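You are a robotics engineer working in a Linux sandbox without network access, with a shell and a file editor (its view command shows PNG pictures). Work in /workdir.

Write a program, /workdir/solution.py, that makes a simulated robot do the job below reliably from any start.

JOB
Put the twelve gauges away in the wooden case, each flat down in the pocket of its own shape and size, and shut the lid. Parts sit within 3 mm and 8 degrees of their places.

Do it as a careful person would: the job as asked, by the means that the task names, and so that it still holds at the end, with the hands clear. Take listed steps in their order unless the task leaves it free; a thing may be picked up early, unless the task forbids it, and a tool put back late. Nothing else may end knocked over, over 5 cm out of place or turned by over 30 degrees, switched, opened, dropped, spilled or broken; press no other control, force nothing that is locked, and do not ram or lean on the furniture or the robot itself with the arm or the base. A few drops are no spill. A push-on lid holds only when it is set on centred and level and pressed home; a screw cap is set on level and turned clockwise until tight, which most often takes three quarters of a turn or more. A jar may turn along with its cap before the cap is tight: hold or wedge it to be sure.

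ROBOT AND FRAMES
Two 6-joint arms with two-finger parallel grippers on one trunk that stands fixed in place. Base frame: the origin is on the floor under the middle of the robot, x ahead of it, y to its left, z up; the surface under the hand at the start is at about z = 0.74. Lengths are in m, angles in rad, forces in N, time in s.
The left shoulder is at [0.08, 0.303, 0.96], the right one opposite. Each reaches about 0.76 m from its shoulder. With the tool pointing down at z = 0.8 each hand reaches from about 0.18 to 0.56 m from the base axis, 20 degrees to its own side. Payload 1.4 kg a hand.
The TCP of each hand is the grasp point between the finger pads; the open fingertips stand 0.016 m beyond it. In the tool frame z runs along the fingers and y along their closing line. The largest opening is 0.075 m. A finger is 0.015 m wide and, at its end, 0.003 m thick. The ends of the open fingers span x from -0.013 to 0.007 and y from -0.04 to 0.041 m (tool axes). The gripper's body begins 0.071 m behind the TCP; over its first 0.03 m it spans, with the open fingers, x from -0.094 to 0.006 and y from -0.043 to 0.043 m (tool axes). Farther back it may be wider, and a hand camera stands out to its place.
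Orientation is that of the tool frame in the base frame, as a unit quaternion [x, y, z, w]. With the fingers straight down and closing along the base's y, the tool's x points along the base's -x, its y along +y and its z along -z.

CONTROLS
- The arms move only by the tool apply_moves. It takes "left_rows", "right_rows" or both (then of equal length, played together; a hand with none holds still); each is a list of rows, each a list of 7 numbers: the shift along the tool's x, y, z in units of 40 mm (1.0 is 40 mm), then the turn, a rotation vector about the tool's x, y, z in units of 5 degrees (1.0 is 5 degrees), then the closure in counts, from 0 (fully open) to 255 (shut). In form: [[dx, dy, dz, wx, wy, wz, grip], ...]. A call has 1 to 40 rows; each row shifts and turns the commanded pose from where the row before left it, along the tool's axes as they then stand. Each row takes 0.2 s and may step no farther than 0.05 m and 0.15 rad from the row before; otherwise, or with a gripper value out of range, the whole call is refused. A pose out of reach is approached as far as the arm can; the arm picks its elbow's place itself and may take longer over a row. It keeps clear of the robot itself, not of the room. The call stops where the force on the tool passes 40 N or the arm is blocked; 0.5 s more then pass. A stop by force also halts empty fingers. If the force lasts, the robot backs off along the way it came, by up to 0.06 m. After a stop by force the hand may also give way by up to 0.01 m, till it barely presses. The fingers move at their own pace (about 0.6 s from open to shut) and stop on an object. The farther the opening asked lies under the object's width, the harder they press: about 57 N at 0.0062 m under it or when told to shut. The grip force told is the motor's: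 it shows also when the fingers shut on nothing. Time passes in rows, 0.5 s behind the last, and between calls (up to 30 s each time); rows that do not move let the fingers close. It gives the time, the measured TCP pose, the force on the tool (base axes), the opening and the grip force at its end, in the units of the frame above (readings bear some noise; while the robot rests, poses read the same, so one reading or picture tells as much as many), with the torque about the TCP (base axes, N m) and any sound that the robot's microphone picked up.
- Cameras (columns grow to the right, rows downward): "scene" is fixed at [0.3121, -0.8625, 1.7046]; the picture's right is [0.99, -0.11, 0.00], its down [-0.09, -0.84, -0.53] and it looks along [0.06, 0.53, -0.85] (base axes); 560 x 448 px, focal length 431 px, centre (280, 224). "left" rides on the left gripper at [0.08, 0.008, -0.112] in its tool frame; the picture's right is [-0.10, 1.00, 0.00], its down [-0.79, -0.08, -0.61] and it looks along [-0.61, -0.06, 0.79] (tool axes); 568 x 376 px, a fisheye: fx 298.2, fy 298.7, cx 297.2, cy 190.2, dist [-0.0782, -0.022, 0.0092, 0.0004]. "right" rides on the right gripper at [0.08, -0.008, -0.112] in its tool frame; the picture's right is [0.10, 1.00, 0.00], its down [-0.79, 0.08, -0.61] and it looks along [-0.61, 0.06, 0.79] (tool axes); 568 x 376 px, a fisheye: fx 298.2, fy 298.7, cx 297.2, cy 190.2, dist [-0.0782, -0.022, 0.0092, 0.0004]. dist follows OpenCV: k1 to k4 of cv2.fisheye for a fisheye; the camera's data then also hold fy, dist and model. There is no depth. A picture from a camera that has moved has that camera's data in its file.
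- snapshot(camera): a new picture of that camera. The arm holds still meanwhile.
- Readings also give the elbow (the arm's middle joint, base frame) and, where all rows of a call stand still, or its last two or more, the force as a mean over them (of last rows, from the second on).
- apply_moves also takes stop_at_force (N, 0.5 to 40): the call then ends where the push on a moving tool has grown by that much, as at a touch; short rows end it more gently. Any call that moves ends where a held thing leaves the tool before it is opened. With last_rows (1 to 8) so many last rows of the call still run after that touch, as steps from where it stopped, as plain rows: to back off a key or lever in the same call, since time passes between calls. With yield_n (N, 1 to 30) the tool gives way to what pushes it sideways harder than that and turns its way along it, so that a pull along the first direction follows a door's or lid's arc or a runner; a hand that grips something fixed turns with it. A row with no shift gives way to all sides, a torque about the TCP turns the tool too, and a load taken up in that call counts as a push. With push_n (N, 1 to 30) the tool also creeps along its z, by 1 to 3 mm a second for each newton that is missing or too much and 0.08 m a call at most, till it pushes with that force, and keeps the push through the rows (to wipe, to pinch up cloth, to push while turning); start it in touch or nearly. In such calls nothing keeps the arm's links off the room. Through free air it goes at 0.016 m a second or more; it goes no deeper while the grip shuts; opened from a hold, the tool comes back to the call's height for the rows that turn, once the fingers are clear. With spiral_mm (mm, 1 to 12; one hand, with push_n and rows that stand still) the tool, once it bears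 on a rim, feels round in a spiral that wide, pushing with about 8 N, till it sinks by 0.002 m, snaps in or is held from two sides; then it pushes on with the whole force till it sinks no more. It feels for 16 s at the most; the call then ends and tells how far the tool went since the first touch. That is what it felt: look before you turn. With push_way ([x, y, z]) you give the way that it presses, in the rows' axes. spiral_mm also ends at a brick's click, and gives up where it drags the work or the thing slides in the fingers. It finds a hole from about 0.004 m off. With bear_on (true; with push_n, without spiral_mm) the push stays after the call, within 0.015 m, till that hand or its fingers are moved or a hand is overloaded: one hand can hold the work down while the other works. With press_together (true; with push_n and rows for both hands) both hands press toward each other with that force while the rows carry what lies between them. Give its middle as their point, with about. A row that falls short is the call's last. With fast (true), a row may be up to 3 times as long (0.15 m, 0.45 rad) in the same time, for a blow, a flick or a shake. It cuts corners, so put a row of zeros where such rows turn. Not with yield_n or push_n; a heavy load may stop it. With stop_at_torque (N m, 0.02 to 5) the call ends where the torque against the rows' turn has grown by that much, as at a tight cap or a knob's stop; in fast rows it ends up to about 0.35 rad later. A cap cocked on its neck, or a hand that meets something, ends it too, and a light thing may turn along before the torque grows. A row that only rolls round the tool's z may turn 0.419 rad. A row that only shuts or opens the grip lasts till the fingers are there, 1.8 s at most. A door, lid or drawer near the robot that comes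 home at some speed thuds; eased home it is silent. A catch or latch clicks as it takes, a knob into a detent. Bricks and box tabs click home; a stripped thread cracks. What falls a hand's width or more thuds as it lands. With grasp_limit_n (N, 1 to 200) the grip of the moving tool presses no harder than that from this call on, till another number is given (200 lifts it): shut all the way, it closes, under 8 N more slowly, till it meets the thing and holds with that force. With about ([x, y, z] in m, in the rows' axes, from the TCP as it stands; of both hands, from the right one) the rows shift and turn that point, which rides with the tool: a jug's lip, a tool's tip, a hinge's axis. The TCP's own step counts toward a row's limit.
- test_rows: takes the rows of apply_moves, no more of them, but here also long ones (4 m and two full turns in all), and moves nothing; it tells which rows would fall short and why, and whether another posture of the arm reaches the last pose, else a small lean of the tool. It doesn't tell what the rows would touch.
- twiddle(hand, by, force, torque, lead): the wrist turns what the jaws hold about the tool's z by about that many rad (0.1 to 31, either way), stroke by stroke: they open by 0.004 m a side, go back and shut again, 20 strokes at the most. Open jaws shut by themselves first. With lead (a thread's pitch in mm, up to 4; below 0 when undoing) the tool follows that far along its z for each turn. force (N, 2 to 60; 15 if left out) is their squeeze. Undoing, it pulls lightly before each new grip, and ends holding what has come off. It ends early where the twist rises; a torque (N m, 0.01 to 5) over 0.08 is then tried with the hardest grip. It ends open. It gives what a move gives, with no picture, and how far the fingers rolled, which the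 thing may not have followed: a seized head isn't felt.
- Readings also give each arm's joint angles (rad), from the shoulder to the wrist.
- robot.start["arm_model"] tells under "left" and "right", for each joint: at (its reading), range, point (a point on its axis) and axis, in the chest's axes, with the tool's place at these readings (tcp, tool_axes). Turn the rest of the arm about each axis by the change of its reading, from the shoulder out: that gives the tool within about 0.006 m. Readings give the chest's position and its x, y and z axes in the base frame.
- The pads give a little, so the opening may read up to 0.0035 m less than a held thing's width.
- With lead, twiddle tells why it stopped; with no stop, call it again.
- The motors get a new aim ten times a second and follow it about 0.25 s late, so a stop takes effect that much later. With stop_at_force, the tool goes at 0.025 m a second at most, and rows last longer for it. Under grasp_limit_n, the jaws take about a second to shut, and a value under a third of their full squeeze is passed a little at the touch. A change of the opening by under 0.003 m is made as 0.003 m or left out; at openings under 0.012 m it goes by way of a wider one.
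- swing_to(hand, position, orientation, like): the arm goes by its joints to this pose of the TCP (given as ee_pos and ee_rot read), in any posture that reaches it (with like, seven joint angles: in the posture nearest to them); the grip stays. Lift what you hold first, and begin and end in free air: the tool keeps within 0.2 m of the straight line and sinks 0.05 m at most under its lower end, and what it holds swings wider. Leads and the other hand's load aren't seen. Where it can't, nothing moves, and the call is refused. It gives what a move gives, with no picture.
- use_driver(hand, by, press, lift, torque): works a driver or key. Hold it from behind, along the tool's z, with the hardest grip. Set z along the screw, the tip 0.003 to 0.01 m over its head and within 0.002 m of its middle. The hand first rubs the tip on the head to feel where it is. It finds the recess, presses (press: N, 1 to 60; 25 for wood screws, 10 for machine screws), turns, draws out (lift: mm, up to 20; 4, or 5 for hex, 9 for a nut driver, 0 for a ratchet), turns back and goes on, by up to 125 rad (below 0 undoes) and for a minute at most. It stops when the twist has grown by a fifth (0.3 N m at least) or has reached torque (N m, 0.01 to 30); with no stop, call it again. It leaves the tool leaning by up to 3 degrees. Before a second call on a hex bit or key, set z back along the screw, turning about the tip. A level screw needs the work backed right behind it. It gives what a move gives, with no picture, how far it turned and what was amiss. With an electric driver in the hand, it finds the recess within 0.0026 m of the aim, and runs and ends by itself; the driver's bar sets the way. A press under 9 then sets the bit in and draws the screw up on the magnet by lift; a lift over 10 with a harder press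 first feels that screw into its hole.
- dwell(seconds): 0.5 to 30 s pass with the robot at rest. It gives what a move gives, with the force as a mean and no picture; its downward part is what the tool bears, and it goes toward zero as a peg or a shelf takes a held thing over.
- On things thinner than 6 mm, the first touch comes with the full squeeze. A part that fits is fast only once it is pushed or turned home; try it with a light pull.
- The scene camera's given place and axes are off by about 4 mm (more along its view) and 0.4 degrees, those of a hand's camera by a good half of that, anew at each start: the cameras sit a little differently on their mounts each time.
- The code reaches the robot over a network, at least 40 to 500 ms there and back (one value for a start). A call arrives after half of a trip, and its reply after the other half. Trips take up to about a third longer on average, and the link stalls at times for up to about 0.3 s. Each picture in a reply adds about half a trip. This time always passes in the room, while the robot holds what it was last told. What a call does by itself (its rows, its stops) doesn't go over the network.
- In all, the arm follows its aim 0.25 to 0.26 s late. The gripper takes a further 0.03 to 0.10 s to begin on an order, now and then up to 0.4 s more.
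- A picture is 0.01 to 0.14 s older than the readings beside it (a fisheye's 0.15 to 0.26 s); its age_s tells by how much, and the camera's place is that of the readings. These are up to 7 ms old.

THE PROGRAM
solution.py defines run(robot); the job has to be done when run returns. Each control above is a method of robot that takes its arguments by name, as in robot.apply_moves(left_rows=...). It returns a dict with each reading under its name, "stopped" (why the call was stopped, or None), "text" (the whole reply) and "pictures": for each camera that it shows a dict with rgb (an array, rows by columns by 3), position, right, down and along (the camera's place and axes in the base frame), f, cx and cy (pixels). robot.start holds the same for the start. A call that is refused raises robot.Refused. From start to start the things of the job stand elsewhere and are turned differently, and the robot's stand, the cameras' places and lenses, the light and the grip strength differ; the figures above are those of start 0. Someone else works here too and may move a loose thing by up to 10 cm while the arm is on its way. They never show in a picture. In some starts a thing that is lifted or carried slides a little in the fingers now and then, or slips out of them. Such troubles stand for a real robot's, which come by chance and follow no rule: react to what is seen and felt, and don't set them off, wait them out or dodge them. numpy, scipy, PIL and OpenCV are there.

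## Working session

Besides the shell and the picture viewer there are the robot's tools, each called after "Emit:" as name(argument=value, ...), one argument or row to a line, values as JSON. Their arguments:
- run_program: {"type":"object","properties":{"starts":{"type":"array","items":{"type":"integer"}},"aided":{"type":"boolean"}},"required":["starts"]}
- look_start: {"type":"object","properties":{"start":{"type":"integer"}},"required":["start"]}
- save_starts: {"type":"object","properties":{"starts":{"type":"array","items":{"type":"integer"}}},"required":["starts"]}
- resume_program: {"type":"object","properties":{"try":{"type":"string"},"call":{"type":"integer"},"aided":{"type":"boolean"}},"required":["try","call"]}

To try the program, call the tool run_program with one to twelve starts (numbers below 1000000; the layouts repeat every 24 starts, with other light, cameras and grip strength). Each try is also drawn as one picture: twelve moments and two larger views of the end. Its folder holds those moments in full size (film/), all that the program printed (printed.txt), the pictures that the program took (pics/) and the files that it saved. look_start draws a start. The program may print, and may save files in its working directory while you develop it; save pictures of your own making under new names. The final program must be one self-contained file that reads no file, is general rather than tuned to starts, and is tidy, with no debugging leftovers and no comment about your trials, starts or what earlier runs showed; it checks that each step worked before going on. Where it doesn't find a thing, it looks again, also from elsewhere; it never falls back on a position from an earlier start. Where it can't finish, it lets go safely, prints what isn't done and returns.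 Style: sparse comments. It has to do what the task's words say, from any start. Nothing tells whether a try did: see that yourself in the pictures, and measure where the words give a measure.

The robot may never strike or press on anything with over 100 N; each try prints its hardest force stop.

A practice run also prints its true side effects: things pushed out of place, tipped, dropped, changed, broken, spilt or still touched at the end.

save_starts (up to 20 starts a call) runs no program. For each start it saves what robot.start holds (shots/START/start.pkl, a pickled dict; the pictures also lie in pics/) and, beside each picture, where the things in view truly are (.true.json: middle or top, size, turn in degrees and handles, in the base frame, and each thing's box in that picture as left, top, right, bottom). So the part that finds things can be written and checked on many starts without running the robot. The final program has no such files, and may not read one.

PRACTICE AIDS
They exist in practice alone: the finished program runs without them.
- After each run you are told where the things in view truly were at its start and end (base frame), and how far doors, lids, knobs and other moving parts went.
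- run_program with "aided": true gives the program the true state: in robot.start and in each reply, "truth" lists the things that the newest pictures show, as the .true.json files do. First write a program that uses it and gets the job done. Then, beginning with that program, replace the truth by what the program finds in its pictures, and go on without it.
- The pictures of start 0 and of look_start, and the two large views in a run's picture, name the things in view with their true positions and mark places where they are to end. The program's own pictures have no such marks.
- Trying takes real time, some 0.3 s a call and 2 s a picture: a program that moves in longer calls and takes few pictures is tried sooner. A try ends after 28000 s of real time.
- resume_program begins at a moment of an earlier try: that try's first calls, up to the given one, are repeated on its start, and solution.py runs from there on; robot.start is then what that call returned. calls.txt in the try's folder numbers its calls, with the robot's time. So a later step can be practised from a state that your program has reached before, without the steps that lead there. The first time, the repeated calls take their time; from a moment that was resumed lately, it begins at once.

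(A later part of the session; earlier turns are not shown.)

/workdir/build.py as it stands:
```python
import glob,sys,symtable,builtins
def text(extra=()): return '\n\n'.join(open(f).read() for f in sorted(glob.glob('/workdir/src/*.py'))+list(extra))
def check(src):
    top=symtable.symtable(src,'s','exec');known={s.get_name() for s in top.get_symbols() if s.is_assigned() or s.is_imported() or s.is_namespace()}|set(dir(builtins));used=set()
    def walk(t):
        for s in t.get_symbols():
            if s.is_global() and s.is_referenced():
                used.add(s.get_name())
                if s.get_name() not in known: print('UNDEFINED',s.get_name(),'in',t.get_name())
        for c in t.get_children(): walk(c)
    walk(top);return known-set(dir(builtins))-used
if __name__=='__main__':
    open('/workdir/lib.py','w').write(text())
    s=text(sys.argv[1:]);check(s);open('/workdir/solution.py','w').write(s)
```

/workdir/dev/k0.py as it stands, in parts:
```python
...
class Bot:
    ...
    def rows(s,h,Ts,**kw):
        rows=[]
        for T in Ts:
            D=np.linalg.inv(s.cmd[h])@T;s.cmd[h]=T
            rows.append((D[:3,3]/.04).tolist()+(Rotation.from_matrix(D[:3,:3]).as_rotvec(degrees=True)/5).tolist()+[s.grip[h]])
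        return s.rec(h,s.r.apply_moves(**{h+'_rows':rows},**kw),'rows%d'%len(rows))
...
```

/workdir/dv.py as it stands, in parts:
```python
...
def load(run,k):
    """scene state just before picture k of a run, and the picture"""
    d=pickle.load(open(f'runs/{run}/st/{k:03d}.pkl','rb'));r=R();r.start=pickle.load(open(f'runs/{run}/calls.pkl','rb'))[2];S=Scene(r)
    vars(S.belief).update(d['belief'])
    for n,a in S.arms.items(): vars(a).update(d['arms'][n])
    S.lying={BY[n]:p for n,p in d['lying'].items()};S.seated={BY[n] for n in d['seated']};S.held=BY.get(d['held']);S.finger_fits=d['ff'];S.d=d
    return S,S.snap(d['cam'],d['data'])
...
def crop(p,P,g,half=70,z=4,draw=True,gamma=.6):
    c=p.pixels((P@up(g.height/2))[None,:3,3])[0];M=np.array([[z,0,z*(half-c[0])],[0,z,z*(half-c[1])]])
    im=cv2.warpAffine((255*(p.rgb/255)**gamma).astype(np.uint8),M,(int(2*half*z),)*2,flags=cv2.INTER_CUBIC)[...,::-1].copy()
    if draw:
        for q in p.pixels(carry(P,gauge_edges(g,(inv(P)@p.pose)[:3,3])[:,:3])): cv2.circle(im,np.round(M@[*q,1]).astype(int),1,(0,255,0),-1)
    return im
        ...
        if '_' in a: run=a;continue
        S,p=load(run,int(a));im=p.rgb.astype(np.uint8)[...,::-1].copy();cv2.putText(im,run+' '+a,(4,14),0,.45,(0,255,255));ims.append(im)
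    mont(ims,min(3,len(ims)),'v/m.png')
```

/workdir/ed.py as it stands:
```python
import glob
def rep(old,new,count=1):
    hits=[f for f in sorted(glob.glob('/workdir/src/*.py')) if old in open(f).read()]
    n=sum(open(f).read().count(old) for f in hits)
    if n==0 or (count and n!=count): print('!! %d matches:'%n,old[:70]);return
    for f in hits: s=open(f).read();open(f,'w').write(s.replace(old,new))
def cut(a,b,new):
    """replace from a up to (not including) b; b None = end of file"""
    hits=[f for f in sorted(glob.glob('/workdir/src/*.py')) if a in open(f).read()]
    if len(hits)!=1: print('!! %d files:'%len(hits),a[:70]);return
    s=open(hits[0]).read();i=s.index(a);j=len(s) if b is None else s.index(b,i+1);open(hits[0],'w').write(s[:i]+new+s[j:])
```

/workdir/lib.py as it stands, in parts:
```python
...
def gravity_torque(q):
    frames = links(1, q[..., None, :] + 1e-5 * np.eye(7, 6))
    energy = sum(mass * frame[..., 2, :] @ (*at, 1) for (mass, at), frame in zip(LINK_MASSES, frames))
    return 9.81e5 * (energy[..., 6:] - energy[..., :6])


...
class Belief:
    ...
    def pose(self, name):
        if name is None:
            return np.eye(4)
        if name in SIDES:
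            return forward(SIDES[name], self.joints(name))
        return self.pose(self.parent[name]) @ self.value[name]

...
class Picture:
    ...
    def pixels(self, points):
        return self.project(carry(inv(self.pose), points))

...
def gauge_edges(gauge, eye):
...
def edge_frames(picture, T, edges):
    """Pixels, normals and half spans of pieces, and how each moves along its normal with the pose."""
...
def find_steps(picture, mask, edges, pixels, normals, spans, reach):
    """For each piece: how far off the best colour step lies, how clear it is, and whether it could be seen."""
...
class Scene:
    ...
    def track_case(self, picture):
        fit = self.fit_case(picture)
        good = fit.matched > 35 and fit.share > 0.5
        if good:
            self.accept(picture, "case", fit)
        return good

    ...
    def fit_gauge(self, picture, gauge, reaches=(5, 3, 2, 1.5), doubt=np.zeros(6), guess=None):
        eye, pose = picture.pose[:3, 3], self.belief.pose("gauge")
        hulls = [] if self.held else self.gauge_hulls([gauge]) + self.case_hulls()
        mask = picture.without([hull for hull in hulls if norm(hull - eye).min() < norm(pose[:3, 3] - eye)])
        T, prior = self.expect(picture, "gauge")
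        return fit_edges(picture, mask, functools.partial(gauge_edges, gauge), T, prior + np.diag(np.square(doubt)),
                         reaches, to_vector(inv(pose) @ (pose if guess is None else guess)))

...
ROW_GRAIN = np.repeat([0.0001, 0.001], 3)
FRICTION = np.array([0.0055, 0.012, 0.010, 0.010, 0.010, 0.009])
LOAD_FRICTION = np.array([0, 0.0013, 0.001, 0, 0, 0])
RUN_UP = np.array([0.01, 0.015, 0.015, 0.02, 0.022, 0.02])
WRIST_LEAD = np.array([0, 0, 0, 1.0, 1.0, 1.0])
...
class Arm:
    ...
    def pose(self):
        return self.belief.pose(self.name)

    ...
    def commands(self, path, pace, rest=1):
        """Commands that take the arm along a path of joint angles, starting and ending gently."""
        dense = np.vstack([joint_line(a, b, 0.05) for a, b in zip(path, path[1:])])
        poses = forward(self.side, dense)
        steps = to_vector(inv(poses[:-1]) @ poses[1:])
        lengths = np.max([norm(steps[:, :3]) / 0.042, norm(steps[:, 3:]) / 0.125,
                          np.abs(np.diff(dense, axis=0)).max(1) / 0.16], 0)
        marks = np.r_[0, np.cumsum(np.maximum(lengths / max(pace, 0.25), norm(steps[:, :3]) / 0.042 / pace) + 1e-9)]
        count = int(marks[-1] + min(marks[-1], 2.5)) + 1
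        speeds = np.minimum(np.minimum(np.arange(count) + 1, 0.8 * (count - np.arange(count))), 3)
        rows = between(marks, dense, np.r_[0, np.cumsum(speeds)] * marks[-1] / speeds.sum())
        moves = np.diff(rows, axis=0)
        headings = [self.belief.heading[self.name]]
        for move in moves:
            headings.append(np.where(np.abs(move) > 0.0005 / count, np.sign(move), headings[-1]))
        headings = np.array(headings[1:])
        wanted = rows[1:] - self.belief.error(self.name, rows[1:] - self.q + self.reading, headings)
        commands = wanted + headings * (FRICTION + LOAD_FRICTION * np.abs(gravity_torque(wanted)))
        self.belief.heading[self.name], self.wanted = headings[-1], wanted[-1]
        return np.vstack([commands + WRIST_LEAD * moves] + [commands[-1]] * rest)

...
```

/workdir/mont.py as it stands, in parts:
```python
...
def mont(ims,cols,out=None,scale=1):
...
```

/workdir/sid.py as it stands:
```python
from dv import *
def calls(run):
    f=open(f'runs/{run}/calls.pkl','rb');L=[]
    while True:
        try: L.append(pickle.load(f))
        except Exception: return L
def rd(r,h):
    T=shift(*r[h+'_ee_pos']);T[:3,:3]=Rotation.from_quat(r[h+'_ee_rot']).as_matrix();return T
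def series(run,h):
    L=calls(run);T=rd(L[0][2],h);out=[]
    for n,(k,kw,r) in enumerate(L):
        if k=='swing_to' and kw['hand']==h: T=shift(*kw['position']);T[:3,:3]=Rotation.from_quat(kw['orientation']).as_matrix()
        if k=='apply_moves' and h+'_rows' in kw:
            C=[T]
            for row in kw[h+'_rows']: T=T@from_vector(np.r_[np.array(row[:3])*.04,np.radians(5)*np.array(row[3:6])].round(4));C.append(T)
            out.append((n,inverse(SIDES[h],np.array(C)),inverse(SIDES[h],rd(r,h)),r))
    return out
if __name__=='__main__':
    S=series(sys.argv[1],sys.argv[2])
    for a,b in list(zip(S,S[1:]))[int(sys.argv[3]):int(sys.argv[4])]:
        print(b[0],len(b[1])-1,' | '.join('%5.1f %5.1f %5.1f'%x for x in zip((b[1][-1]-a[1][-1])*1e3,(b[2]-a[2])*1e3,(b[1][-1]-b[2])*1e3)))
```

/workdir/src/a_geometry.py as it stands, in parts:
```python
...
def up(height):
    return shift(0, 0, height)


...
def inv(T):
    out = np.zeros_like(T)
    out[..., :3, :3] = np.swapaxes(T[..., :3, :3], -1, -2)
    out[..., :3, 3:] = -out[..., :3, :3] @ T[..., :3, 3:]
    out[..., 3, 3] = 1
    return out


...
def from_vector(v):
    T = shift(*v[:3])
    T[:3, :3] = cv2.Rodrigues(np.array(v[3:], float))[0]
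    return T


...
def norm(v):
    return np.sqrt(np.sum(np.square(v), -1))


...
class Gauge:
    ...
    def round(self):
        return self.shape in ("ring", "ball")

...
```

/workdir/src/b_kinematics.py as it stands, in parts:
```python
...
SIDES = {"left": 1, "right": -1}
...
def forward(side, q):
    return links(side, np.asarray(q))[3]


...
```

Emit:
run_program(
  starts=[7,10,18,12],
  aided=true,
)

```text
start 7: the program ran to its end; ended at 580 s after 198 calls; force stops 0; side effects: g sphere large is still touched; picture: runs/011_start7/film.png
truly, at the start (base frame, m): gauge case middle [0.464, -0.075, 0.756], turned -100.0 degrees; long gauge block middle [0.325, 0.137, 0.752], turned -180.0 degrees; medium gauge block middle [0.518, -0.353, 0.752], turned -168.0 degrees; short gauge block middle [0.442, 0.383, 0.752], turned -101.0 degrees; vee block middle [0.262, -0.022, 0.754], turned 54.0 degrees; large ring gauge middle [0.402, -0.334, 0.752], turned 39.0 degrees; medium ring gauge middle [0.375, 0.253, 0.752], turned 41.0 degrees; small ring gauge middle [0.288, -0.414, 0.752], turned -58.0 degrees; hexagon gauge middle [0.297, 0.218, 0.752], turned 113.0 degrees; angle gauge middle [0.26, -0.232, 0.752], turned 20.0 degrees; large master sphere middle [0.369, 0.377, 0.761], turned 93.0 degrees; medium master sphere middle [0.224, 0.255, 0.757], turned -33.0 degrees; small master sphere middle [0.311, 0.333, 0.754], turned -107.0 degrees; sphere rest middle [0.48, 0.216, 0.746], turned -90.0 degrees
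truly, at the end (base frame, m): gauge case middle [0.464, -0.075, 0.756], turned -100.0 degrees; long gauge block middle [0.417, 0.044, 0.772], turned -100.0 degrees; medium gauge block middle [0.518, -0.353, 0.752], turned -168.0 degrees; short gauge block middle [0.442, 0.383, 0.752], turned -101.0 degrees; vee block middle [0.379, -0.178, 0.774], turned 80.0 degrees; large ring gauge middle [0.479, 0.036, 0.772], turned -32.0 degrees; medium ring gauge middle [0.463, -0.048, 0.772], turned 119.0 degrees; small ring gauge middle [0.451, -0.119, 0.772], turned -9.0 degrees; hexagon gauge middle [0.324, 0.29, 0.752], turned 116.0 degrees; angle gauge middle [0.26, -0.232, 0.752], turned 20.0 degrees; large master sphere middle [0.367, 0.377, 0.811], turned 93.0 degrees; medium master sphere middle [0.224, 0.255, 0.757], turned -33.0 degrees; small master sphere middle [0.311, 0.333, 0.754], turned -107.0 degrees; sphere rest middle [0.48, 0.216, 0.746], turned -90.0 degrees; display unit middle [0.367, 0.762, 0.762], turned -94.0 degrees; test ball middle [0.441, 0.762, 0.764], turned -90.0 degrees
truly, parts that move: gauge case lid turns from 0 (shut) to 112 (open) degrees: 112 at the start, 112 to 112 on the way, 112 at the end
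5 cpu 46.293379157

start 10: the program ran to its end; ended at 436 s after 141 calls; force stops 0; side effects: g sphere large is still touched; picture: runs/011_start10/film.png
truly, at the start (base frame, m): gauge case middle [0.338, 0.145, 0.756], turned -85.0 degrees; long gauge block middle [0.554, 0.467, 0.752], turned 94.0 degrees; medium gauge block middle [0.463, -0.112, 0.752], turned -159.0 degrees; short gauge block middle [0.326, 0.616, 0.752], turned 169.0 degrees; vee block middle [0.327, -0.107, 0.754], turned 47.0 degrees; large ring gauge middle [0.235, -0.109, 0.752], turned 39.0 degrees; medium ring gauge middle [0.207, 0.367, 0.752], turned -124.0 degrees; small ring gauge middle [0.35, -0.208, 0.752], turned 127.0 degrees; hexagon gauge middle [0.192, 0.554, 0.752], turned -25.0 degrees; angle gauge middle [0.465, -0.267, 0.752], turned -84.0 degrees; large master sphere middle [0.308, 0.464, 0.761], turned -160.0 degrees; medium master sphere middle [0.482, 0.595, 0.757], turned 71.0 degrees; small master sphere middle [0.622, 0.302, 0.754], turned 154.0 degrees; sphere rest middle [0.43, 0.466, 0.746], turned -90.0 degrees; gauge case lid middle [0.508, 0.161, 0.863], turned to 112.0 degrees (shut 0.0, open 112.0)
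truly, at the end (base frame, m): gauge case middle [0.338, 0.145, 0.756], turned -85.0 degrees; long gauge block middle [0.554, 0.467, 0.752], turned 94.0 degrees; medium gauge block middle [0.463, -0.112, 0.752], turned -159.0 degrees; short gauge block middle [0.274, 0.094, 0.772], turned 95.0 degrees; vee block middle [0.285, 0.024, 0.774], turned 96.0 degrees; large ring gauge middle [0.322, 0.256, 0.772], turned 89.0 degrees; medium ring gauge middle [0.207, 0.367, 0.752], turned -124.0 degrees; small ring gauge middle [0.35, -0.208, 0.752], turned 127.0 degrees; hexagon gauge middle [0.348, 0.029, 0.772], turned -145.0 degrees; angle gauge middle [0.465, -0.267, 0.752], turned -84.0 degrees; large master sphere middle [0.306, 0.463, 0.811], turned -160.0 degrees; medium master sphere middle [0.482, 0.595, 0.757], turned 71.0 degrees; small master sphere middle [0.622, 0.302, 0.754], turned 154.0 degrees; sphere rest middle [0.43, 0.466, 0.746], turned -90.0 degrees; gauge case lid middle [0.508, 0.161, 0.863], turned to 112.0 degrees (shut 0.0, open 112.0)
truly, parts that move: gauge case lid turns from 0 (shut) to 112 (open) degrees: 112 at the start, 112 to 112 on the way, 112 at the end
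4 cpu 39.187891979

start 18: the program ran to its end; ended at 577 s after 181 calls; force stops 0; side effects: g sphere medium is still touched; picture: runs/011_start18/film.png
truly, at the start (base frame, m): gauge case middle [0.465, 0.061, 0.756], turned -81.0 degrees; long gauge block middle [0.456, 0.343, 0.752], turned -3.0 degrees; medium gauge block middle [0.486, -0.279, 0.752], turned -13.0 degrees; short gauge block middle [0.35, 0.528, 0.752], turned 73.0 degrees; vee block middle [0.398, -0.214, 0.754], turned -127.0 degrees; large ring gauge middle [0.598, -0.205, 0.752], turned 21.0 degrees; medium ring gauge middle [0.341, 0.433, 0.752], turned 156.0 degrees; small ring gauge middle [0.508, -0.202, 0.752], turned -102.0 degrees; hexagon gauge middle [0.542, 0.5, 0.752], turned 75.0 degrees; angle gauge middle [0.358, -0.366, 0.752], turned 111.0 degrees; large master sphere middle [0.365, 0.292, 0.761], turned 105.0 degrees; medium master sphere middle [0.504, 0.351, 0.757], turned -51.0 degrees; small master sphere middle [0.409, 0.498, 0.754], turned -64.0 degrees; sphere rest middle [0.565, 0.344, 0.746], turned -103.0 degrees; gauge case lid middle [0.634, 0.089, 0.863], turned to 112.0 degrees (shut 0.0, open 112.0)
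truly, at the end (base frame, m): gauge case middle [0.465, 0.061, 0.756], turned -81.0 degrees; long gauge block middle [0.38, 0.162, 0.777], turned -81.0 degrees; medium gauge block middle [0.486, -0.279, 0.752], turned -13.0 degrees; short gauge block middle [0.405, 0.006, 0.772], turned -80.0 degrees; vee block middle [0.398, -0.214, 0.754], turned -127.0 degrees; large ring gauge middle [0.598, -0.205, 0.752], turned 21.0 degrees; medium ring gauge middle [0.456, 0.086, 0.772], turned 111.0 degrees; small ring gauge middle [0.508, -0.202, 0.752], turned -102.0 degrees; hexagon gauge middle [0.483, -0.054, 0.772], turned -140.0 degrees; angle gauge middle [0.358, -0.366, 0.752], turned 111.0 degrees; large master sphere middle [0.512, 0.183, 0.78], turned -7.0 degrees; medium master sphere middle [0.502, 0.351, 0.798], turned -52.0 degrees; small master sphere middle [0.409, 0.498, 0.754], turned -64.0 degrees; sphere rest middle [0.565, 0.344, 0.746], turned -103.0 degrees; gauge case lid middle [0.634, 0.089, 0.863], turned to 112.0 degrees (shut 0.0, open 112.0)
truly, parts that move: gauge case lid turns from 0 (shut) to 112 (open) degrees: 112 at the start, 112 to 112 on the way, 112 at the end
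5 cpu 42.384743329

start 12: the program ran to its end; ended at 548 s after 188 calls; force stops 0; side effects: g sphere medium is still touched; picture: runs/011_start12/film.png
truly, at the start (base frame, m): gauge case middle [0.479, -0.057, 0.756], turned -71.0 degrees; long gauge block middle [0.337, 0.359, 0.752], turned -161.0 degrees; medium gauge block middle [0.396, -0.377, 0.752], turned -135.0 degrees; short gauge block middle [0.497, 0.425, 0.752], turned -81.0 degrees; vee block middle [0.375, -0.462, 0.754], turned 153.0 degrees; large ring gauge middle [0.594, -0.337, 0.752], turned -133.0 degrees; medium ring gauge middle [0.26, 0.29, 0.752], turned 97.0 degrees; small ring gauge middle [0.303, -0.309, 0.752], turned -54.0 degrees; hexagon gauge middle [0.401, 0.272, 0.752], turned 41.0 degrees; angle gauge middle [0.287, -0.169, 0.752], turned 99.0 degrees; large master sphere middle [0.638, 0.25, 0.761], turned -143.0 degrees; medium master sphere middle [0.665, 0.394, 0.757], turned -163.0 degrees; small master sphere middle [0.423, 0.417, 0.754], turned -127.0 degrees; sphere rest middle [0.53, 0.266, 0.746], turned -90.0 degrees; gauge case lid middle [0.641, -0.001, 0.863], turned to 112.0 degrees (shut 0.0, open 112.0)
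truly, at the end (base frame, m): gauge case middle [0.479, -0.057, 0.756], turned -71.0 degrees; long gauge block middle [0.41, 0.341, 0.752], turned -156.0 degrees; medium gauge block middle [0.408, -0.058, 0.772], turned -71.0 degrees; short gauge block middle [0.43, -0.121, 0.772], turned 109.0 degrees; vee block middle [0.457, -0.187, 0.774], turned -71.0 degrees; large ring gauge middle [0.586, -0.336, 0.752], turned -131.0 degrees; medium ring gauge middle [0.466, -0.033, 0.772], turned -50.0 degrees; small ring gauge middle [0.489, -0.102, 0.772], turned 9.0 degrees; hexagon gauge middle [0.401, 0.272, 0.752], turned 41.0 degrees; angle gauge middle [0.287, -0.169, 0.752], turned 99.0 degrees; large master sphere middle [0.638, 0.25, 0.761], turned -143.0 degrees; medium master sphere middle [0.664, 0.395, 0.757], turned -163.0 degrees; small master sphere middle [0.423, 0.417, 0.754], turned -127.0 degrees; sphere rest middle [0.53, 0.266, 0.746], turned -90.0 degrees; gauge case lid middle [0.641, -0.001, 0.863], turned to 112.0 degrees (shut 0.0, open 112.0)
truly, parts that move: gauge case lid turns from 0 (shut) to 112 (open) degrees: 112 at the start, 112 to 112 on the way, 112 at the end
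5 cpu 49.631980822
```

```bash
cd /workdir && cat runs/011_*/log.txt | grep ATTEMPTS | awk '{print $3}' | sort | uniq -c | tr '\n' ';'; grep -h -E "TROUBLE|STOPPED|REFUSED" runs/011_*/log.txt; grep -h -E "SPIRAL" runs/011_*/log.txt | cut -c8-60; grep -h TEXT runs/011_*/log.txt | cut -c8-130 | sed 's/[0-9]/N/g' | sort | uniq -c; grep -E "==|pick miss|rehears|down|TRUE" runs/011_start18/log.txt | cut -c8-110 | tr -s ' '
```

```text
     32 1;      1 2;      4 8; 312.9 TROUBLE the medium ring gauge has moved
 325.4 TROUBLE the medium ring gauge has moved
 391.5 STOPPED call 123 stopped in row 3 (left hand): it sank and bears again, or is held from two sides; the commanded pose is now the measured one
 434.9 TROUBLE out of reach
  29.3 TROUBLE the long gauge block is not where it was
 117.7 TROUBLE no free way for the arm
 125.7 TROUBLE no free way for the arm
 192.4 STOPPED call 60 stopped in row 3 (left hand): it sank and bears again, or is held from two sides; the commanded pose is now the measured one
 482.9 TROUBLE out of reach
 499.9 TROUBLE the large ring gauge has moved
 509.5 TROUBLE the long gauge block is not where it was
 526.1 TROUBLE the medium master sphere has moved
 548.0 TROUBLE out of reach
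  27.3 TROUBLE the medium ring gauge is not where it was
 455.1 TROUBLE out of reach
 576.6 TROUBLE out of reach
 139.8 STOPPED call 52 stopped in row 3 (right hand): it sank and bears again, or is held from two sides; the commanded pose is now the measured one
 167.7 TROUBLE the medium gauge block has moved
 178.0 TROUBLE the medium gauge block has moved
 469.7 TROUBLE the hexagon gauge is not where it was
 580.2 TROUBLE out of reach
  SPIRAL [  1.5   0.   -1.  -24.2   7.5   2.1]
  SPIRAL [  0.9   0.1   1.  -18.4 -21.7  -1.8]
  SPIRAL [ -0.8  -2.2   7.6 -54.2 -20.6   1.9]
  SPIRAL [-0.   0.2  0.1 -1.  -2.6  1.9]
  SPIRAL [  0.4   0.2  -0.6  12.6   8.3 -10.1]
  SPIRAL [-0.4  0.   2.6 -3.  -3.5 -2.3]
  SPIRAL [ 0.7 -0.5  1.6 39.7 35.9  1.4]
  SPIRAL [  2.1  -2.3   8.2 -18.1 -10.6   0.5]
  SPIRAL [ -2.   -4.    9.1 -51.5  17.7   7.4]
  SPIRAL [ -0.7   0.2  -0.7 -16.2  -8.    1. ]
  SPIRAL [  1.1   0.4  -0.3 -32.5  15.7  -2.2]
  SPIRAL [ 1.   0.5  9.3 -2.5 49.7  8.3]
  SPIRAL [  0.5   0.1   1.1  -9.5 -16.6 -11. ]
  SPIRAL [ -1.8   3.3  10.6 -32.8 -28.1   0.8]
  SPIRAL [-0.2  1.  -0.7  4.3  4.6  3.5]
  SPIRAL [ -1.5   0.4   6.4   1.4 -17.5 -12.1]
  SPIRAL [ -0.3   0.3   0.2  -7.7 -20.7 -27.8]
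  SPIRAL [  0.8   1.1   0.1   0.6 -32.2  -3.5]
      1 TEXT left hand out of reach, approached as far as the arm can: row N (row N: joint N at its end (N is at the shoulder); sho
      2 TEXT stopped in row N (left hand): it sank and bears again, or is held from two sides; the commanded pose is now the measur
      1 TEXT stopped in row N (right hand): it sank and bears again, or is held from two sides; the commanded pose is now the measu
      1 TEXT the left tool went since the first touch: [-N.NNNN, -N.NNNN, -N.NNNN]
      1 TEXT the left tool went since the first touch: [-N.NNNN, N.NNNN, N.NNNN]
      1 TEXT the left tool went since the first touch: [N.NNN, N.NNNN, -N.NNNN]
      1 TEXT the left tool went since the first touch: [N.NNNN, -N.NNN, -N.NNNN]
      2 TEXT the left tool went since the first touch: [N.NNNN, -N.NNNN, -N.NNNN]
      1 TEXT the left tool went since the first touch: [N.NNNN, -N.NNNN, N.NNNN]
      1 TEXT the left tool went since the first touch: [N.NNNN, N.N, N.NNNN]
      1 TEXT the left tool went since the first touch: [N.NNNN, N.NNN, -N.NNNN]
      2 TEXT the left tool went since the first touch: [N.NNNN, N.NNNN, N.NNNN]
      1 TEXT the right tool went since the first touch: [-N.NNNN, -N.NNNN, N.NNNN]
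      1 TEXT the right tool went since the first touch: [-N.NNNN, N.NNNN, -N.NNNN]
      2 TEXT the right tool went since the first touch: [-N.NNNN, N.NNNN, N.NNNN]
      1 TEXT the right tool went since the first touch: [N.NNN, N.NNNN, N.NNNN]
      1 TEXT the right tool went since the first touch: [N.NNNN, N.NNN, -N.NNNN]
      1 TEXT the right tool went since the first touch: [N.NNNN, N.NNNN, -N.NNNN]
== medium ring gauge left 3.5 -4 cpu 11 (12, 0, '!mms 10mm 0deg')
== medium ring gauge left 1.5 -4 cpu 15 (12, 1, '!mms 10mm 0deg')
 pick miss [ -3. 0.4 -4. 3.7 -12.3 -5.6]
 pick miss [ 0.1 0.2 0.8 -3. 2.5 3. ]
 rehearsal [-1.4 -2.2 8.6 -4.4 9.4 -4.2]
 down 0 [ 0.7 0.9 -0.9 1.5 0.3 3.5] true [ 0.9 -0.1 0. ]
 rehearsal [ -0.7 -2.6 8.5 -11. 6. -4. ]
 rehearsal [-0.1 -0.9 4.1 -0.7 1. -4.3]
 down 0 [-0.7 -0.4 2.4 0.7 2.8 -0.6] true [-0.3 -1. 4. ]
 TRUE [-0.1 0. 0. ] 0
== short gauge block left 1.6 -4 cpu 19 (11, 1, '!mms 10mm 0deg')
 pick miss [-2. -0.2 -1.8 5.6 -3.2 1. ]
 pick miss [-0.6 -1.9 -0.9 1.8 -0.4 -0.7]
 rehearsal [-0.9 -2.5 8.2 -5.6 5.4 -2.7]
 down 0 [ 0.9 0.7 -0.2 2. -8.8 1.8] true [-0.1 0.1 2. ]
 rehearsal [-1.3 -2.9 8.2 -9.5 1.6 -2.9]
 rehearsal [-0.3 -2.7 8.3 -4.2 1.3 -2.1]
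 down 0 [ 0.6 0.1 -0.7 -1.1 -5. -1.3] true [-0.1 0.1 1. ]
 TRUE [-0.1 0.1 0. ] 0
== long gauge block left 1.7 0 cpu 24 (10, 0, '!mms 10mm 0deg')
 pick miss [-1.7 0.4 -2.9 -0.5 -5.8 4.8]
 pick miss [-0.2 -0.3 -1.3 4.7 -3.3 1.5]
 rehearsal [ 0.3 -3.5 12.8 -8.3 5. -2.4]
 down 0 [ 0.1 0.4 12.5 4.3 4.5 5.3] true [-8.2 -0.7 12. ]
 down 1 [-0.6 0.3 11.9 9.1 2.3 1.4] true [-9.2 -0.5 11. ]
 down 2 [-0.7 -0.1 11.5 9.5 1.1 4.6] true [-9.3 -1.5 11. ]
 down 3 [-0.9 -0.7 11.3 8.2 2.5 1.1] true [-9.3 -1.5 11. ]
 down 4 [ 0.8 -0.3 11.3 8.3 3.2 -4.4] true [-7.3 -1.8 11. ]
 down 5 [ 0.7 0.1 10.7 8.8 5.6 -1.1] true [-8.2 -0.7 10. ]
 down 6 [-0.2 -0.8 10.6 7.9 4.9 0.8] true [-8.3 -1.7 10. ]
 down 7 [-0.1 0.1 10.5 8.7 7.2 1. ] true [-8.3 -1.7 10. ]
 rehearsal [ -1. -4.5 10.6 -11.9 12.6 -4. ]
 rehearsal [ 1.8 -4.2 11. -12.6 -3.3 -5.7]
 down 0 [-0.8 -0.5 10.4 2.5 4.7 -1.7] true [-9.3 -1.5 10. ]
 down 1 [ 0.8 0.4 10.6 3.9 3.3 -1.5] true [-8.2 -0.7 10. ]
 down 2 [ 0.2 0.2 10.6 5.3 4.6 2.8] true [-9.3 -1.5 10. ]
 down 3 [ 0.3 -0.4 10.5 5.1 8.6 -1.3] true [-8.3 -1.7 10. ]
 down 4 [ 0. 0.8 10.5 10.2 3.5 1. ] true [-9.2 -0.5 10. ]
 down 5 [ 0.3 -0.1 10.4 7.1 9. 1.5] true [-8.3 -1.7 10. ]
 down 6 [-0.3 -0.7 10.4 8. 9.7 1.2] true [-9.5 -2.5 10. ]
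 down 7 [-0.2 0.4 10.3 10.6 6.8 1.7] true [-9.3 -1.5 10. ]
 TRUE [-8.2 -0.7 6. ] 12
== large master sphere left 1.9 0 cpu 29 (10, 0, '')
 pick miss [ -3.2 0.1 -1.8 4.7 -10.9 -5.4]
 pick miss [-0.3 0.4 -0. 4. 1.1 -1.8]
 rehearsal [ -2.2 -6.2 5.7 -20.6 6.6 -3.9]
 down 0 [ 0.2 -0.3 0.8 1.6 -1.5 4.9] true [ 0.2 -0.7 1.3]
 TRUE [-1.1 -2.5 1.3] 24
== hexagon gauge left 2.4 -12 cpu 32 (9, 0, '')
== hexagon gauge left 2.4 -12 cpu 37 (9, 0, '')
 pick miss [ 0.8 3.3 -4. -8.5 -0.8 -1.1]
 pick miss [ 0.3 0. 0.4 2.2 -3.7 -3.9]
 rehearsal [ -5.6 -2.4 10.8 -24.9 7.8 8.7]
 down 0 [ -0.3 -0. 1. -11.7 -8. -3.9] true [-0.6 -0.1 0. ]
 rehearsal [ -2.7 -3.4 10.9 -26.1 1.4 -2.5]
 rehearsal [ -3.7 -3. 10.8 -26.3 3.1 0.2]
 down 0 [ 0.3 -0.2 0.7 -9.2 -8.8 2.6] true [ 0.4 -0.2 0. ]
 TRUE [ 0.4 -0.2 0. ] 0
== medium master sphere left 3.0 0 cpu 41 (8, 0, '')
 pick miss [ -3.6 0.7 -4.4 -0.1 -10.6 -3.7]
 pick miss [ 1.4 -0.5 1.3 -1.8 4.5 -0.3]
```

```bash
cd /workdir && cat > t22.py <<'E'
from sid import *
X=[]
for run in sorted(glob.glob('runs/011_*')):
  for h in SIDES:
    head=np.zeros(6);rows=[]
    for n,c,q,r in series(run[5:],h):
        if len(c)>5:
            d=c[-1]-c[-5]
        if len(c)>14 and r[h+'_opening']>0 and not r['stopped']:
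            L=calls(run[5:]) if 0 else None
            lag=c[-1]-q;rows.append(np.r_[lag,gravity_torque(q),r[h+'_finger_force']])
    if rows: X.append((run+h,np.array(rows)))
np.set_printoptions(precision=1)
for j in range(6):
    out=[]
    for sgn in(1,-1):
        A=np.vstack([x for _,x in X]);A=A[(A[:,12]<10)&(sgn*A[:,j]>.002)]
        if j in(1,2): co=np.linalg.lstsq(np.c_[np.ones(len(A)),A[:,6+j]],A[:,j],rcond=None)[0];res=A[:,j]-co[0]-co[1]*A[:,6+j]
        else: co=np.array([np.median(A[:,j])]);res=A[:,j]-co
        out.append((len(A),co*1e3,round(res.std()*1e3,1),np.array([np.median(x[(x[:,12]<10)&(sgn*x[:,j]>.002),j])*1e3 for _,x in X])))
    print(j,*out[0],'|',*out[1])
E
python3 t22.py 2>/dev/null; grep -B40 "ATTEMPTS 8" runs/011_start1[02]/log.txt runs/011_start7/log.txt | grep -E "==|down [07]" | cut -c1-130; grep -A22 "== long gauge" runs/011_start18/log.txt | grep -v "fit case" | cut -c1-100; grep -B3 -E "TROUBLE the .*has moved" runs/011_*/log.txt | grep -E "pic|TROUB"| cut -c1-100
```

```text
0 68 [7.4] 56.6 [7.6 nan 8.4 8.2 8.1 6.4 5.4] | 10 [-6.5] 2.4 [ -3.1 -10.7  -5.8  -6.5   nan   nan -10.9]
1 72 [16.6  0.9] 49.8 [16.4  nan 22.6 17.9 24.  22.2 19.6] | 10 [-11.   -0.8] 5.1 [  nan  -8.1  -7.1 -13.9 -19.6 -23.9 -15.9]
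2 55 [-1.7  2.4] 3.1 [ 6.4 10.6  8.3  7.8  7.7  7.6  9.8] | 15 [-268.    43.3] 120.3 [ -14.3    nan  -28.3   -4.4 -260.     nan  -11.9]
3 11 [7.2] 11.2 [ 3.5  nan 11.   5.8  nan  nan  9.6] | 61 [-6.] 38.9 [-5.9 -7.8 -5.8 -6.1 -6.8 -7.8 -5.7]
4 71 [11.2] 3.6 [12.1  nan 12.8  9.5 12.4  7.  10.2] | 10 [-8.4] 2.7 [ -8.2 -11.5  -8.1  -8.1  -9.5   nan   nan]
5 65 [8.8] 2.9 [9.7 8.2 8.7 8.9 6.9 6.5 8.9] | 13 [-4.8] 6.7 [-5.1  nan -2.2 -3.3 -4.4 -6.7 -3.2]
runs/011_start7/log.txt- 222.7   down 0 [-1.6  0.3  6.3  0.8  8.5  3.4] true [-1.  1.  8.]
runs/011_start7/log.txt- 273.1   down 7 [-1.3  0.   6.2 -4.3  8.   4.9] true [-1.  1.  8.]
runs/011_start7/log.txt- 315.1   down 0 [-0.8  0.9  6.3  6.1  6.  -2.8] true [-0.   1.2  8. ]
runs/011_start7/log.txt- 365.4   down 7 [-1.9  0.2  6.3 -1.9 11.   0.5] true [-1.  1.  8.]
 213.6 == long gauge block left 1.7 0 cpu 24 (10, 0, '!mms 10mm 0deg')
 220.7    pic 31 left call 69
 220.7      fit gauge 20/30 [-1.  -0.2 -0.   0.   0.   2. ]
 226.7    pic 32 left call 71
 226.7      fit gauge 20/30 [ -0.    0.4  -0.1   0.1   0.2 -12.2]
 226.7   pick miss [-1.7  0.4 -2.9 -0.5 -5.8  4.8]
 231.3    pic 33 left call 73
 231.3      fit gauge 18/30 [ 0.2  0.1 -0.   0.1 -0.1 -3.1]
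 231.3   pick miss [-0.2 -0.3 -1.3  4.7 -3.3  1.5]
 235.8    pic 34 left call 76
 235.8      fit gauge 13/20 [ 0.3 -0.1  0.5 -4.5  0.4 -2.2]
 235.8   width 23.6
 241.0    pic 35 left call 78
 246.6    pic 36 left call 80
 246.6   rehearsal [ 0.3 -3.5 12.8 -8.3  5.  -2.4]
 253.6    pic 37 left call 82
runs/011_start10/log.txt- 312.9    pic 43 left call 96
runs/011_start10/log.txt: 312.9 TROUBLE the medium ring gauge has moved
runs/011_start10/log.txt- 325.4    pic 45 left call 101
runs/011_start10/log.txt: 325.4 TROUBLE the medium ring gauge has moved
runs/011_start12/log.txt- 493.4    pic 71 right call 165
runs/011_start12/log.txt- 499.9    pic 72 right call 167
runs/011_start12/log.txt: 499.9 TROUBLE the large ring gauge has moved
runs/011_start12/log.txt- 521.1   pick miss [ -7.5   1.6  -4.5   5.3 -15.1  -4.3]
runs/011_start12/log.txt- 526.1    pic 76 left call 178
runs/011_start12/log.txt: 526.1 TROUBLE the medium master sphere has moved
runs/011_start7/log.txt- 167.7    pic 30 right call 65
runs/011_start7/log.txt: 167.7 TROUBLE the medium gauge block has moved
runs/011_start7/log.txt- 178.0    pic 32 right call 70
runs/011_start7/log.txt: 178.0 TROUBLE the medium gauge block has moved
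```

```bash
cd /workdir && python3 - <<'E'
from ed import *
rep("""FRICTION = np.array([0.0055, 0.012, 0.010, 0.010, 0.010, 0.009])
LOAD_FRICTION = np.array([0, 0.0013, 0.001, 0, 0, 0])
""","FRICTION = np.array([0.007, 0.022, 0.010, 0.007, 0.010, 0.008])\n")
rep("(FRICTION + LOAD_FRICTION * np.abs(gravity_torque(wanted)))","FRICTION")
E
python3 build.py; cat > gv.py <<'E'
"""gv.py run k k run k : crops round the tracked gauge, with fit (green matched, red unmatched)"""
from dv import *
def marks(S,p,g,P,half=90,z=2.2):
    im=crop(p,P,g,half,z,False);c=p.pixels((P@up(g.height/2))[None,:3,3])[0];T=inv(p.pose)@P;E=gauge_edges(g,inv(T)[:3,3])
    px,n,sp,J=edge_frames(p,T,E);f,cl,vis=find_steps(p,p.clear,E,px,n,sp,2)
    for q,a,b,v in zip(px,f,cl,vis): cv2.circle(im,np.round(z*(q-c+half)).astype(int),2,(255,0,0) if not v else (0,255,0) if b>.1 and abs(a)<1 else (0,0,255),-1)
    return im
if __name__=='__main__':
    ims=[]
    for a in sys.argv[1:]:
        if '_' in a: run=a;continue
        S,p=load(run,int(a));S.track_case(p);P=S.belief.pose('gauge');g=S.held or min(S.lying,key=lambda g:norm((S.lying[g]-P)[:3,3]))
        f=S.fit_gauge(p,g);im=marks(S,p,g,P@from_vector(f.deviation));cv2.putText(im,'%s %s %d/%d'%(run,a,f.matched,f.visible),(4,14),0,.5,(0,255,255));ims.append(im)
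    mont(ims,min(4,len(ims)),'v/m.png')
E
grep -B4 "222.7   down 0" runs/011_start7/log.txt | cut -c1-80;  python3 gv.py 011_start18 34 35 36 011_start10 43 011_start12 72 76 011_start7 30 40
```

```text
UNDEFINED log in search
UNDEFINED log in pick
UNDEFINED log in insert
UNDEFINED true_case in insert
UNDEFINED true_pose in insert
 215.6   rehearsal [  4.1  -0.9   8.   -6.  -13.6  -2.3]
 222.7    pic 40 right call 88
 222.7      fit case 146/168 [-0.4 -0.2 -0.1 -0.2  1.3  0.1]
 222.7      fit gauge 10/19 [-0.1  0.1 -0.   1.  -1.8 -1.4]
 222.7   down 0 [-1.6  0.3  6.3  0.8  8.5  3.4] true [-1.  1.  8.]
```

View /workdir/v/m.png

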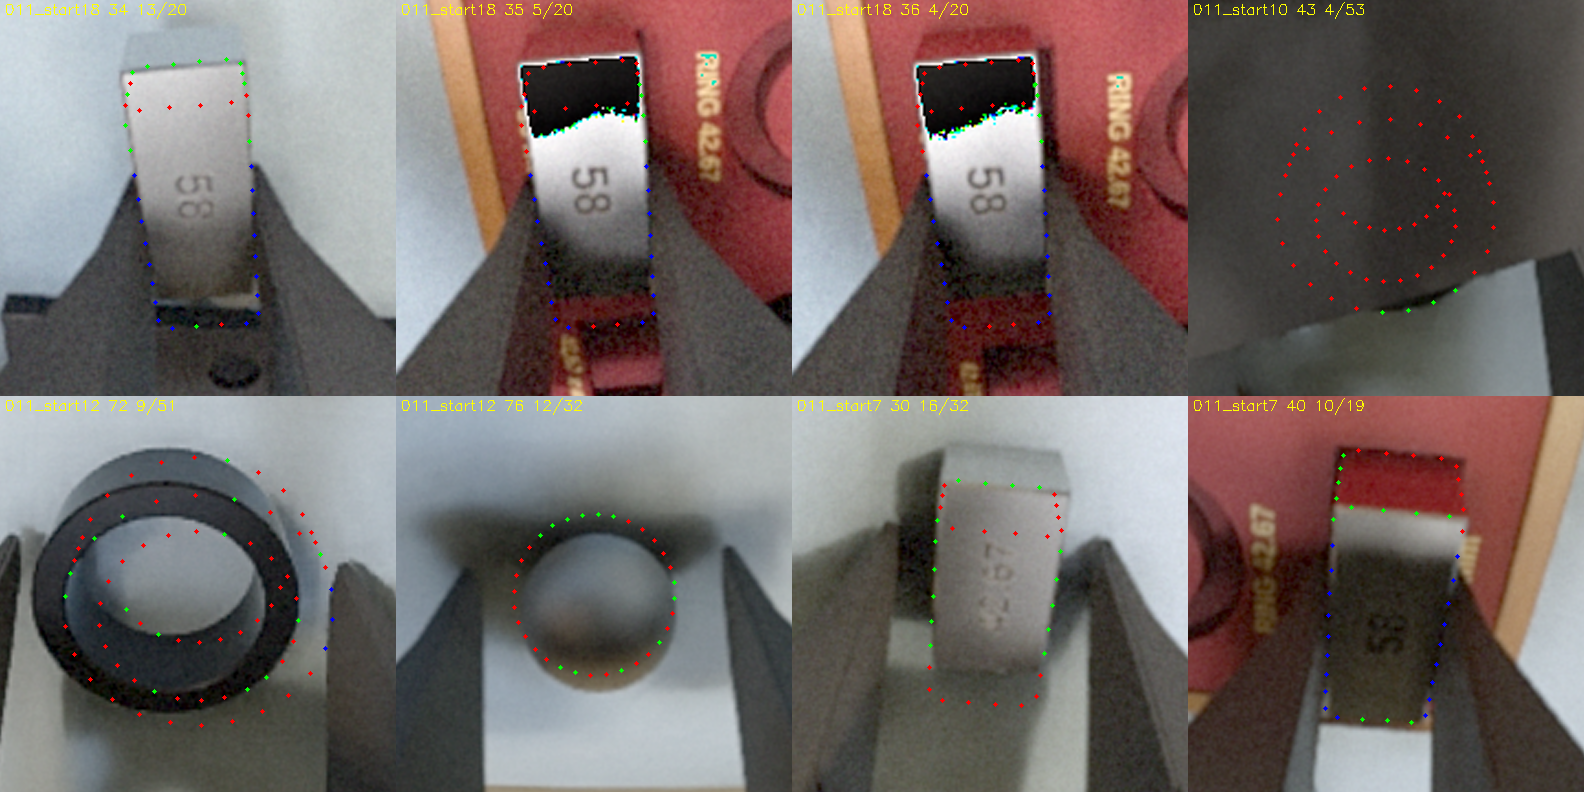

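```bash
cd /workdir && sed -i 's/(255\*(p.rgb\/255)\*\*gamma)/(255*(p.rgb.clip(0,255)\/255)**gamma)/; s/im=p.rgb.astype/im=p.rgb.clip(0,255).astype/' dv.py; grep -A200 "222.7   down 0" runs/011_start7/log.txt | grep -E "down|SPIRAL|TRUE" | head -9 | cut -c1-100;  grep -B9 "499.9 TROUBLE" runs/011_start12/log.txt | cut -c1-120; grep -h "pick miss" runs/011_*/log.txt | cut -c20-70 | tr -s ' ' | paste - - - | head -14; python3 - <<'E'
from sid import *
np.set_printoptions(precision=2)
for n,c,q,r in series('011_start12','right'):
    if n in(164,166): print(n,len(c),q,(forward(-1,c)[-12::2,:3,3]*1e3).round(),forward(-1,q)[:3,3]*1e3)
E
```

```text
 222.7   down 0 [-1.6  0.3  6.3  0.8  8.5  3.4] true [-1.  1.  8.]
 229.9   down 1 [ 2.8 -0.9  8.   4.8 -4.7 -4.2] true [ 3.3 -0.2  9. ]
 237.1   down 2 [-2.1  0.4  6.3  2.2 11.5  0.4] true [-1.  1.  8.]
 244.4   down 3 [-1.8  0.9  6.4  0.9 15.3  1.8] true [-1.  1.  8.]
 251.6   down 4 [-0.8  0.3  6.2 -2.4 10.7  0.2] true [-0.   1.2  8. ]
 258.8   down 5 [ 1.4 -0.2  8.3  8.   6.1 -1.6] true [ 2.1  0.6 10. ]
 265.9   down 6 [ 1.6 -0.3  8.1  4.3 -2.8 -2. ] true [ 2.1  0.6 10. ]
 273.1   down 7 [-1.3  0.   6.2 -4.3  8.   4.9] true [-1.  1.  8.]
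 302.2   SPIRAL [ -1.5   0.4   6.4   1.4 -17.5 -12.1]
 477.7   pick miss [ -1.1  -6.9 -10.7  29.5 -19.   -0. ]
 482.9    pic 70 right call 162
 482.9      fit gauge 34/54 [ 0.9  0.3 -0.3  0.3 -1.3  0.2]
 482.9   pick miss [ -0.4  -2.1 -11.1  12.2   8.6  -0.9]
 482.9 TROUBLE out of reach
 484.3 == large ring gauge right 2.1 -4 cpu 44 (6, 1, '!lgb 22mm 89deg !sr 11mm 1deg')
 493.4    pic 71 right call 165
 493.4      fit gauge 48/54 [ 0.4  0.9  1.7 -1.2 -3.5  0.3]
 499.9    pic 72 right call 167
 499.9 TROUBLE the large ring gauge has moved
[ -3.3 0.1 -4.9 2.6 -17.8 0.9]	[ 0.5 -0.4 0. -2. 1.5 -1.2]	[ -4.9 0.7 -6.1 4.2 -18.8 3.2]
[ 0.3 -0. -1.2 -1.8 -2.9 -2.9]	[ -3.1 -1.8 -7.1 9.9 -14.8 3. ]	[ 1.3 1.3 1.8 -2.5 4.1 0.9]
[ 1.3 4.8 -5.1 -12.4 -6.9 5.7]	[-0.1 0.7 -2.8 -3.1 -4.9 -0.2]	[ 0.6 -0.5 1.3 4.3 0.3 -4.6]
[-1.9 0. -2.7 0. -8.7 1.8]	[-0.3 0.1 -0.5 1. -0.1 -1.9]	[-3.1 -0.1 -2.7 1.8 -9.8 -5.6]
[ 0.4 0.3 0.2 -0.8 1.6 2.4]	[-2.2 -0.3 -1.1 -1.6 -2.8 -5.3]	[ 0.5 1.7 -2.5 -1.2 -0.2 -5.1]
[-0.8 0.7 -0.5 -5.5 -3.1 1.4]	[ -3.4 1. -2.4 -0.9 -11.1 -5. ]	[-0.4 -0.5 -1.4 2. -4. 0.6]
[-1.5 1.8 -3.8 -3.9 -3.5 -6.8]	[-0.3 0.1 0.9 1. -4.4 2.2]	[ -1.1 -6.9 -10.7 29.5 -19. -0. ]
[ -0.4 -2.1 -11.1 12.2 8.6 -0.9]	[ -7.5 1.6 -4.5 5.3 -15.1 -4.3]	[ -6.3 1. -4.9 4.9 -10.4 -3.4]
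[-2.8 0.4 -1.3 -3.2 -7.1 -0.2]	[-2.8 -0.1 -2.2 5.4 -5.7 -2.2]	[ -3. 0.4 -4. 3.7 -12.3 -5.6]
[ 0.1 0.2 0.8 -3. 2.5 3. ]	[-2. -0.2 -1.8 5.6 -3.2 1. ]	[-0.6 -1.9 -0.9 1.8 -0.4 -0.7]
[-1.7 0.4 -2.9 -0.5 -5.8 4.8]	[-0.2 -0.3 -1.3 4.7 -3.3 1.5]	[ -3.2 0.1 -1.8 4.7 -10.9 -5.4]
[-0.3 0.4 -0. 4. 1.1 -1.8]	[ 0.8 3.3 -4. -8.5 -0.8 -1.1]	[ 0.3 0. 0.4 2.2 -3.7 -3.9]
[ -3.6 0.7 -4.4 -0.1 -10.6 -3.7]	[ 1.4 -0.5 1.3 -1.8 4.5 -0.3]	[-3.1 -0.4 -2.5 -2.8 -8.7 1.6]
[-1.1 -0.5 0. 1.7 0.6 1.9]	[-3.1 2.1 -2.3 -1.7 -5.9 0.4]	[ 0.8 -0.1 0.1 -3.1 3.5 -4.4]
164 37 [-0.19  1.3   0.56  1.28 -0.09  1.65] [[ 561. -320.  805.]
 [ 570. -321.  803.]
 [ 580. -325.  801.]
 [ 590. -332.  799.]
 [ 598. -339.  797.]
 [ 598. -343.  796.]] [ 591.5 -340.1  782.5]
166 27 [-0.18  1.21  0.81  1.07 -0.09  1.63] [[ 590. -336.  777.]
 [ 590. -335.  771.]
 [ 590. -335.  766.]
 [ 590. -335.  761.]
 [ 589. -334.  756.]
 [ 588. -334.  754.]] [ 590.  -336.7  765. ]
```

```bash
cd /workdir && cat > t22.py <<'E'
from sid import *
A=[]
for run in sorted(glob.glob(sys.argv[1])):
  for h in SIDES:
    for n,c,q,r in series(run[5:],h):
        if len(c)>6 and not r['stopped'] and 'out of reach' not in r['text'] and r[h+'_finger_force']<10:
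            d=c[-1]-c[-7];A.append(np.r_[c[-1]-q,gravity_torque(q),d])
A=np.array(A)
for j in range(6):
    for sgn in(1,-1):
        B=A[(sgn*A[:,12+j]>.006)&(sgn*A[:,j]>0)&(abs(A[:,j])<.07)];X=np.c_[np.ones(len(B)),B[:,6+j]];co=np.linalg.lstsq(X,B[:,j],rcond=None)[0]
        print(j,sgn,len(B),co*1e3,'res %.1f mean %.1f'%((B[:,j]-X@co).std()*1e3,B[:,j].mean()*1e3),'tau',np.percentile(B[:,6+j],[5,95]))
E
python3 t22.py 'runs/011_*'; grep -h "out of reach," runs/011_*/log.txt | cut -c1-250
```

```text
0 1 25 [6. 0.] res 2.6 mean 6.0 tau [0. 0.]
0 -1 24 [-6.4  0. ] res 2.4 mean -6.4 tau [0. 0.]
1 1 82 [8.6 1.1] res 6.6 mean 20.1 tau [ 5.8 14. ]
1 -1 36 [-6.4 -1.9] res 4.2 mean -20.5 tau [ 2.5 12.9]
2 1 75 [-2.1  2.4] res 3.9 mean 8.4 tau [3.  5.5]
2 -1 29 [-28.8   3.1] res 6.9 mean -14.0 tau [4.1 5.3]
3 1 25 [4.6 0.3] res 2.6 mean 4.6 tau [-0.2  0.5]
3 -1 74 [-6.1 -2.7] res 2.9 mean -6.1 tau [-0.3  0.5]
4 1 43 [10.   6.7] res 3.0 mean 10.1 tau [-0.1  0.1]
4 -1 14 [-9.2  0.6] res 3.4 mean -9.2 tau [-0.   0.1]
5 1 32 [   7.9 -281.6] res 3.2 mean 7.9 tau [-0.  0.]
5 -1 13 [ -5.5 220.3] res 2.3 mean -5.6 tau [-0.  0.]
 453.9 TEXT left hand out of reach, approached as far as the arm can: row 5 (row 5: joint 4 at its end (1 is at the shoulder); short by 0.005 m and 0.017 rad)
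```

```bash
cd /workdir && python3 - <<'E'
import pickle
D=pickle.load(open('runs/007_start22/data.pkl','rb'))
print(type(D),len(D))
for d in D[:3]:
    print(type(d), {k:(type(v).__name__) for k,v in d.items()} if isinstance(d,dict) else [type(x).__name__ if not isinstance(x,(str,int,float)) else x for x in d])
E
ls runs/007_start22/pics | tr '\n' ' '; cat mont.py
```

```text
<class 'dict'> 3
000_left.json 000_left.png 000_right.json 000_right.png 000_scene.json 000_scene.png 001_scene.json 001_scene.png 004_right.json 004_right.png 008_right.json 008_right.png 010_right.json 010_right.png 011_scene.json 011_scene.png 018_right.json 018_right.png 019_scene.json 019_scene.png 026_right.json 026_right.png 027_scene.json 027_scene.png 034_right.json 034_right.png 035_scene.json 035_scene.png 042_right.json 042_right.png 043_scene.json 043_scene.png 050_right.json 050_right.png 051_scene.json 051_scene.png 054_right.json 054_right.png import cv2,numpy as np,sys
def mont(ims,cols,out=None,scale=1):
    ims=[cv2.imread(i) if isinstance(i,str) else i for i in ims]
    ims=[cv2.cvtColor(i,cv2.COLOR_GRAY2BGR) if i.ndim==2 else i for i in ims]
    if scale!=1: ims=[cv2.resize(i,None,fx=scale,fy=scale,interpolation=cv2.INTER_CUBIC if scale>1 else cv2.INTER_AREA) for i in ims]
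    h=max(i.shape[0] for i in ims);w=max(i.shape[1] for i in ims)
    rows=-(-len(ims)//cols)
    M=np.zeros((rows*h,cols*w,3),np.uint8)
    for k,i in enumerate(ims): M[k//cols*h:k//cols*h+i.shape[0],k%cols*w:k%cols*w+i.shape[1]]=i
    if out: cv2.imwrite(out,M)
    return M
if __name__=='__main__':
    mont(sys.argv[3:],int(sys.argv[1]),'v/m.png',float(sys.argv[2]))Traceback (most recent call last):
  File "<stdin>", line 4, in <module>
KeyError: slice(None, 3, None)
```

```bash
cd /workdir && P=runs/007_start22/pics; python3 mont.py 3 0.9 $P/008_right.png $P/026_right.png $P/042_right.png $P/027_scene.png $P/051_scene.png $P/054_right.png
```

```text
(no output)
```

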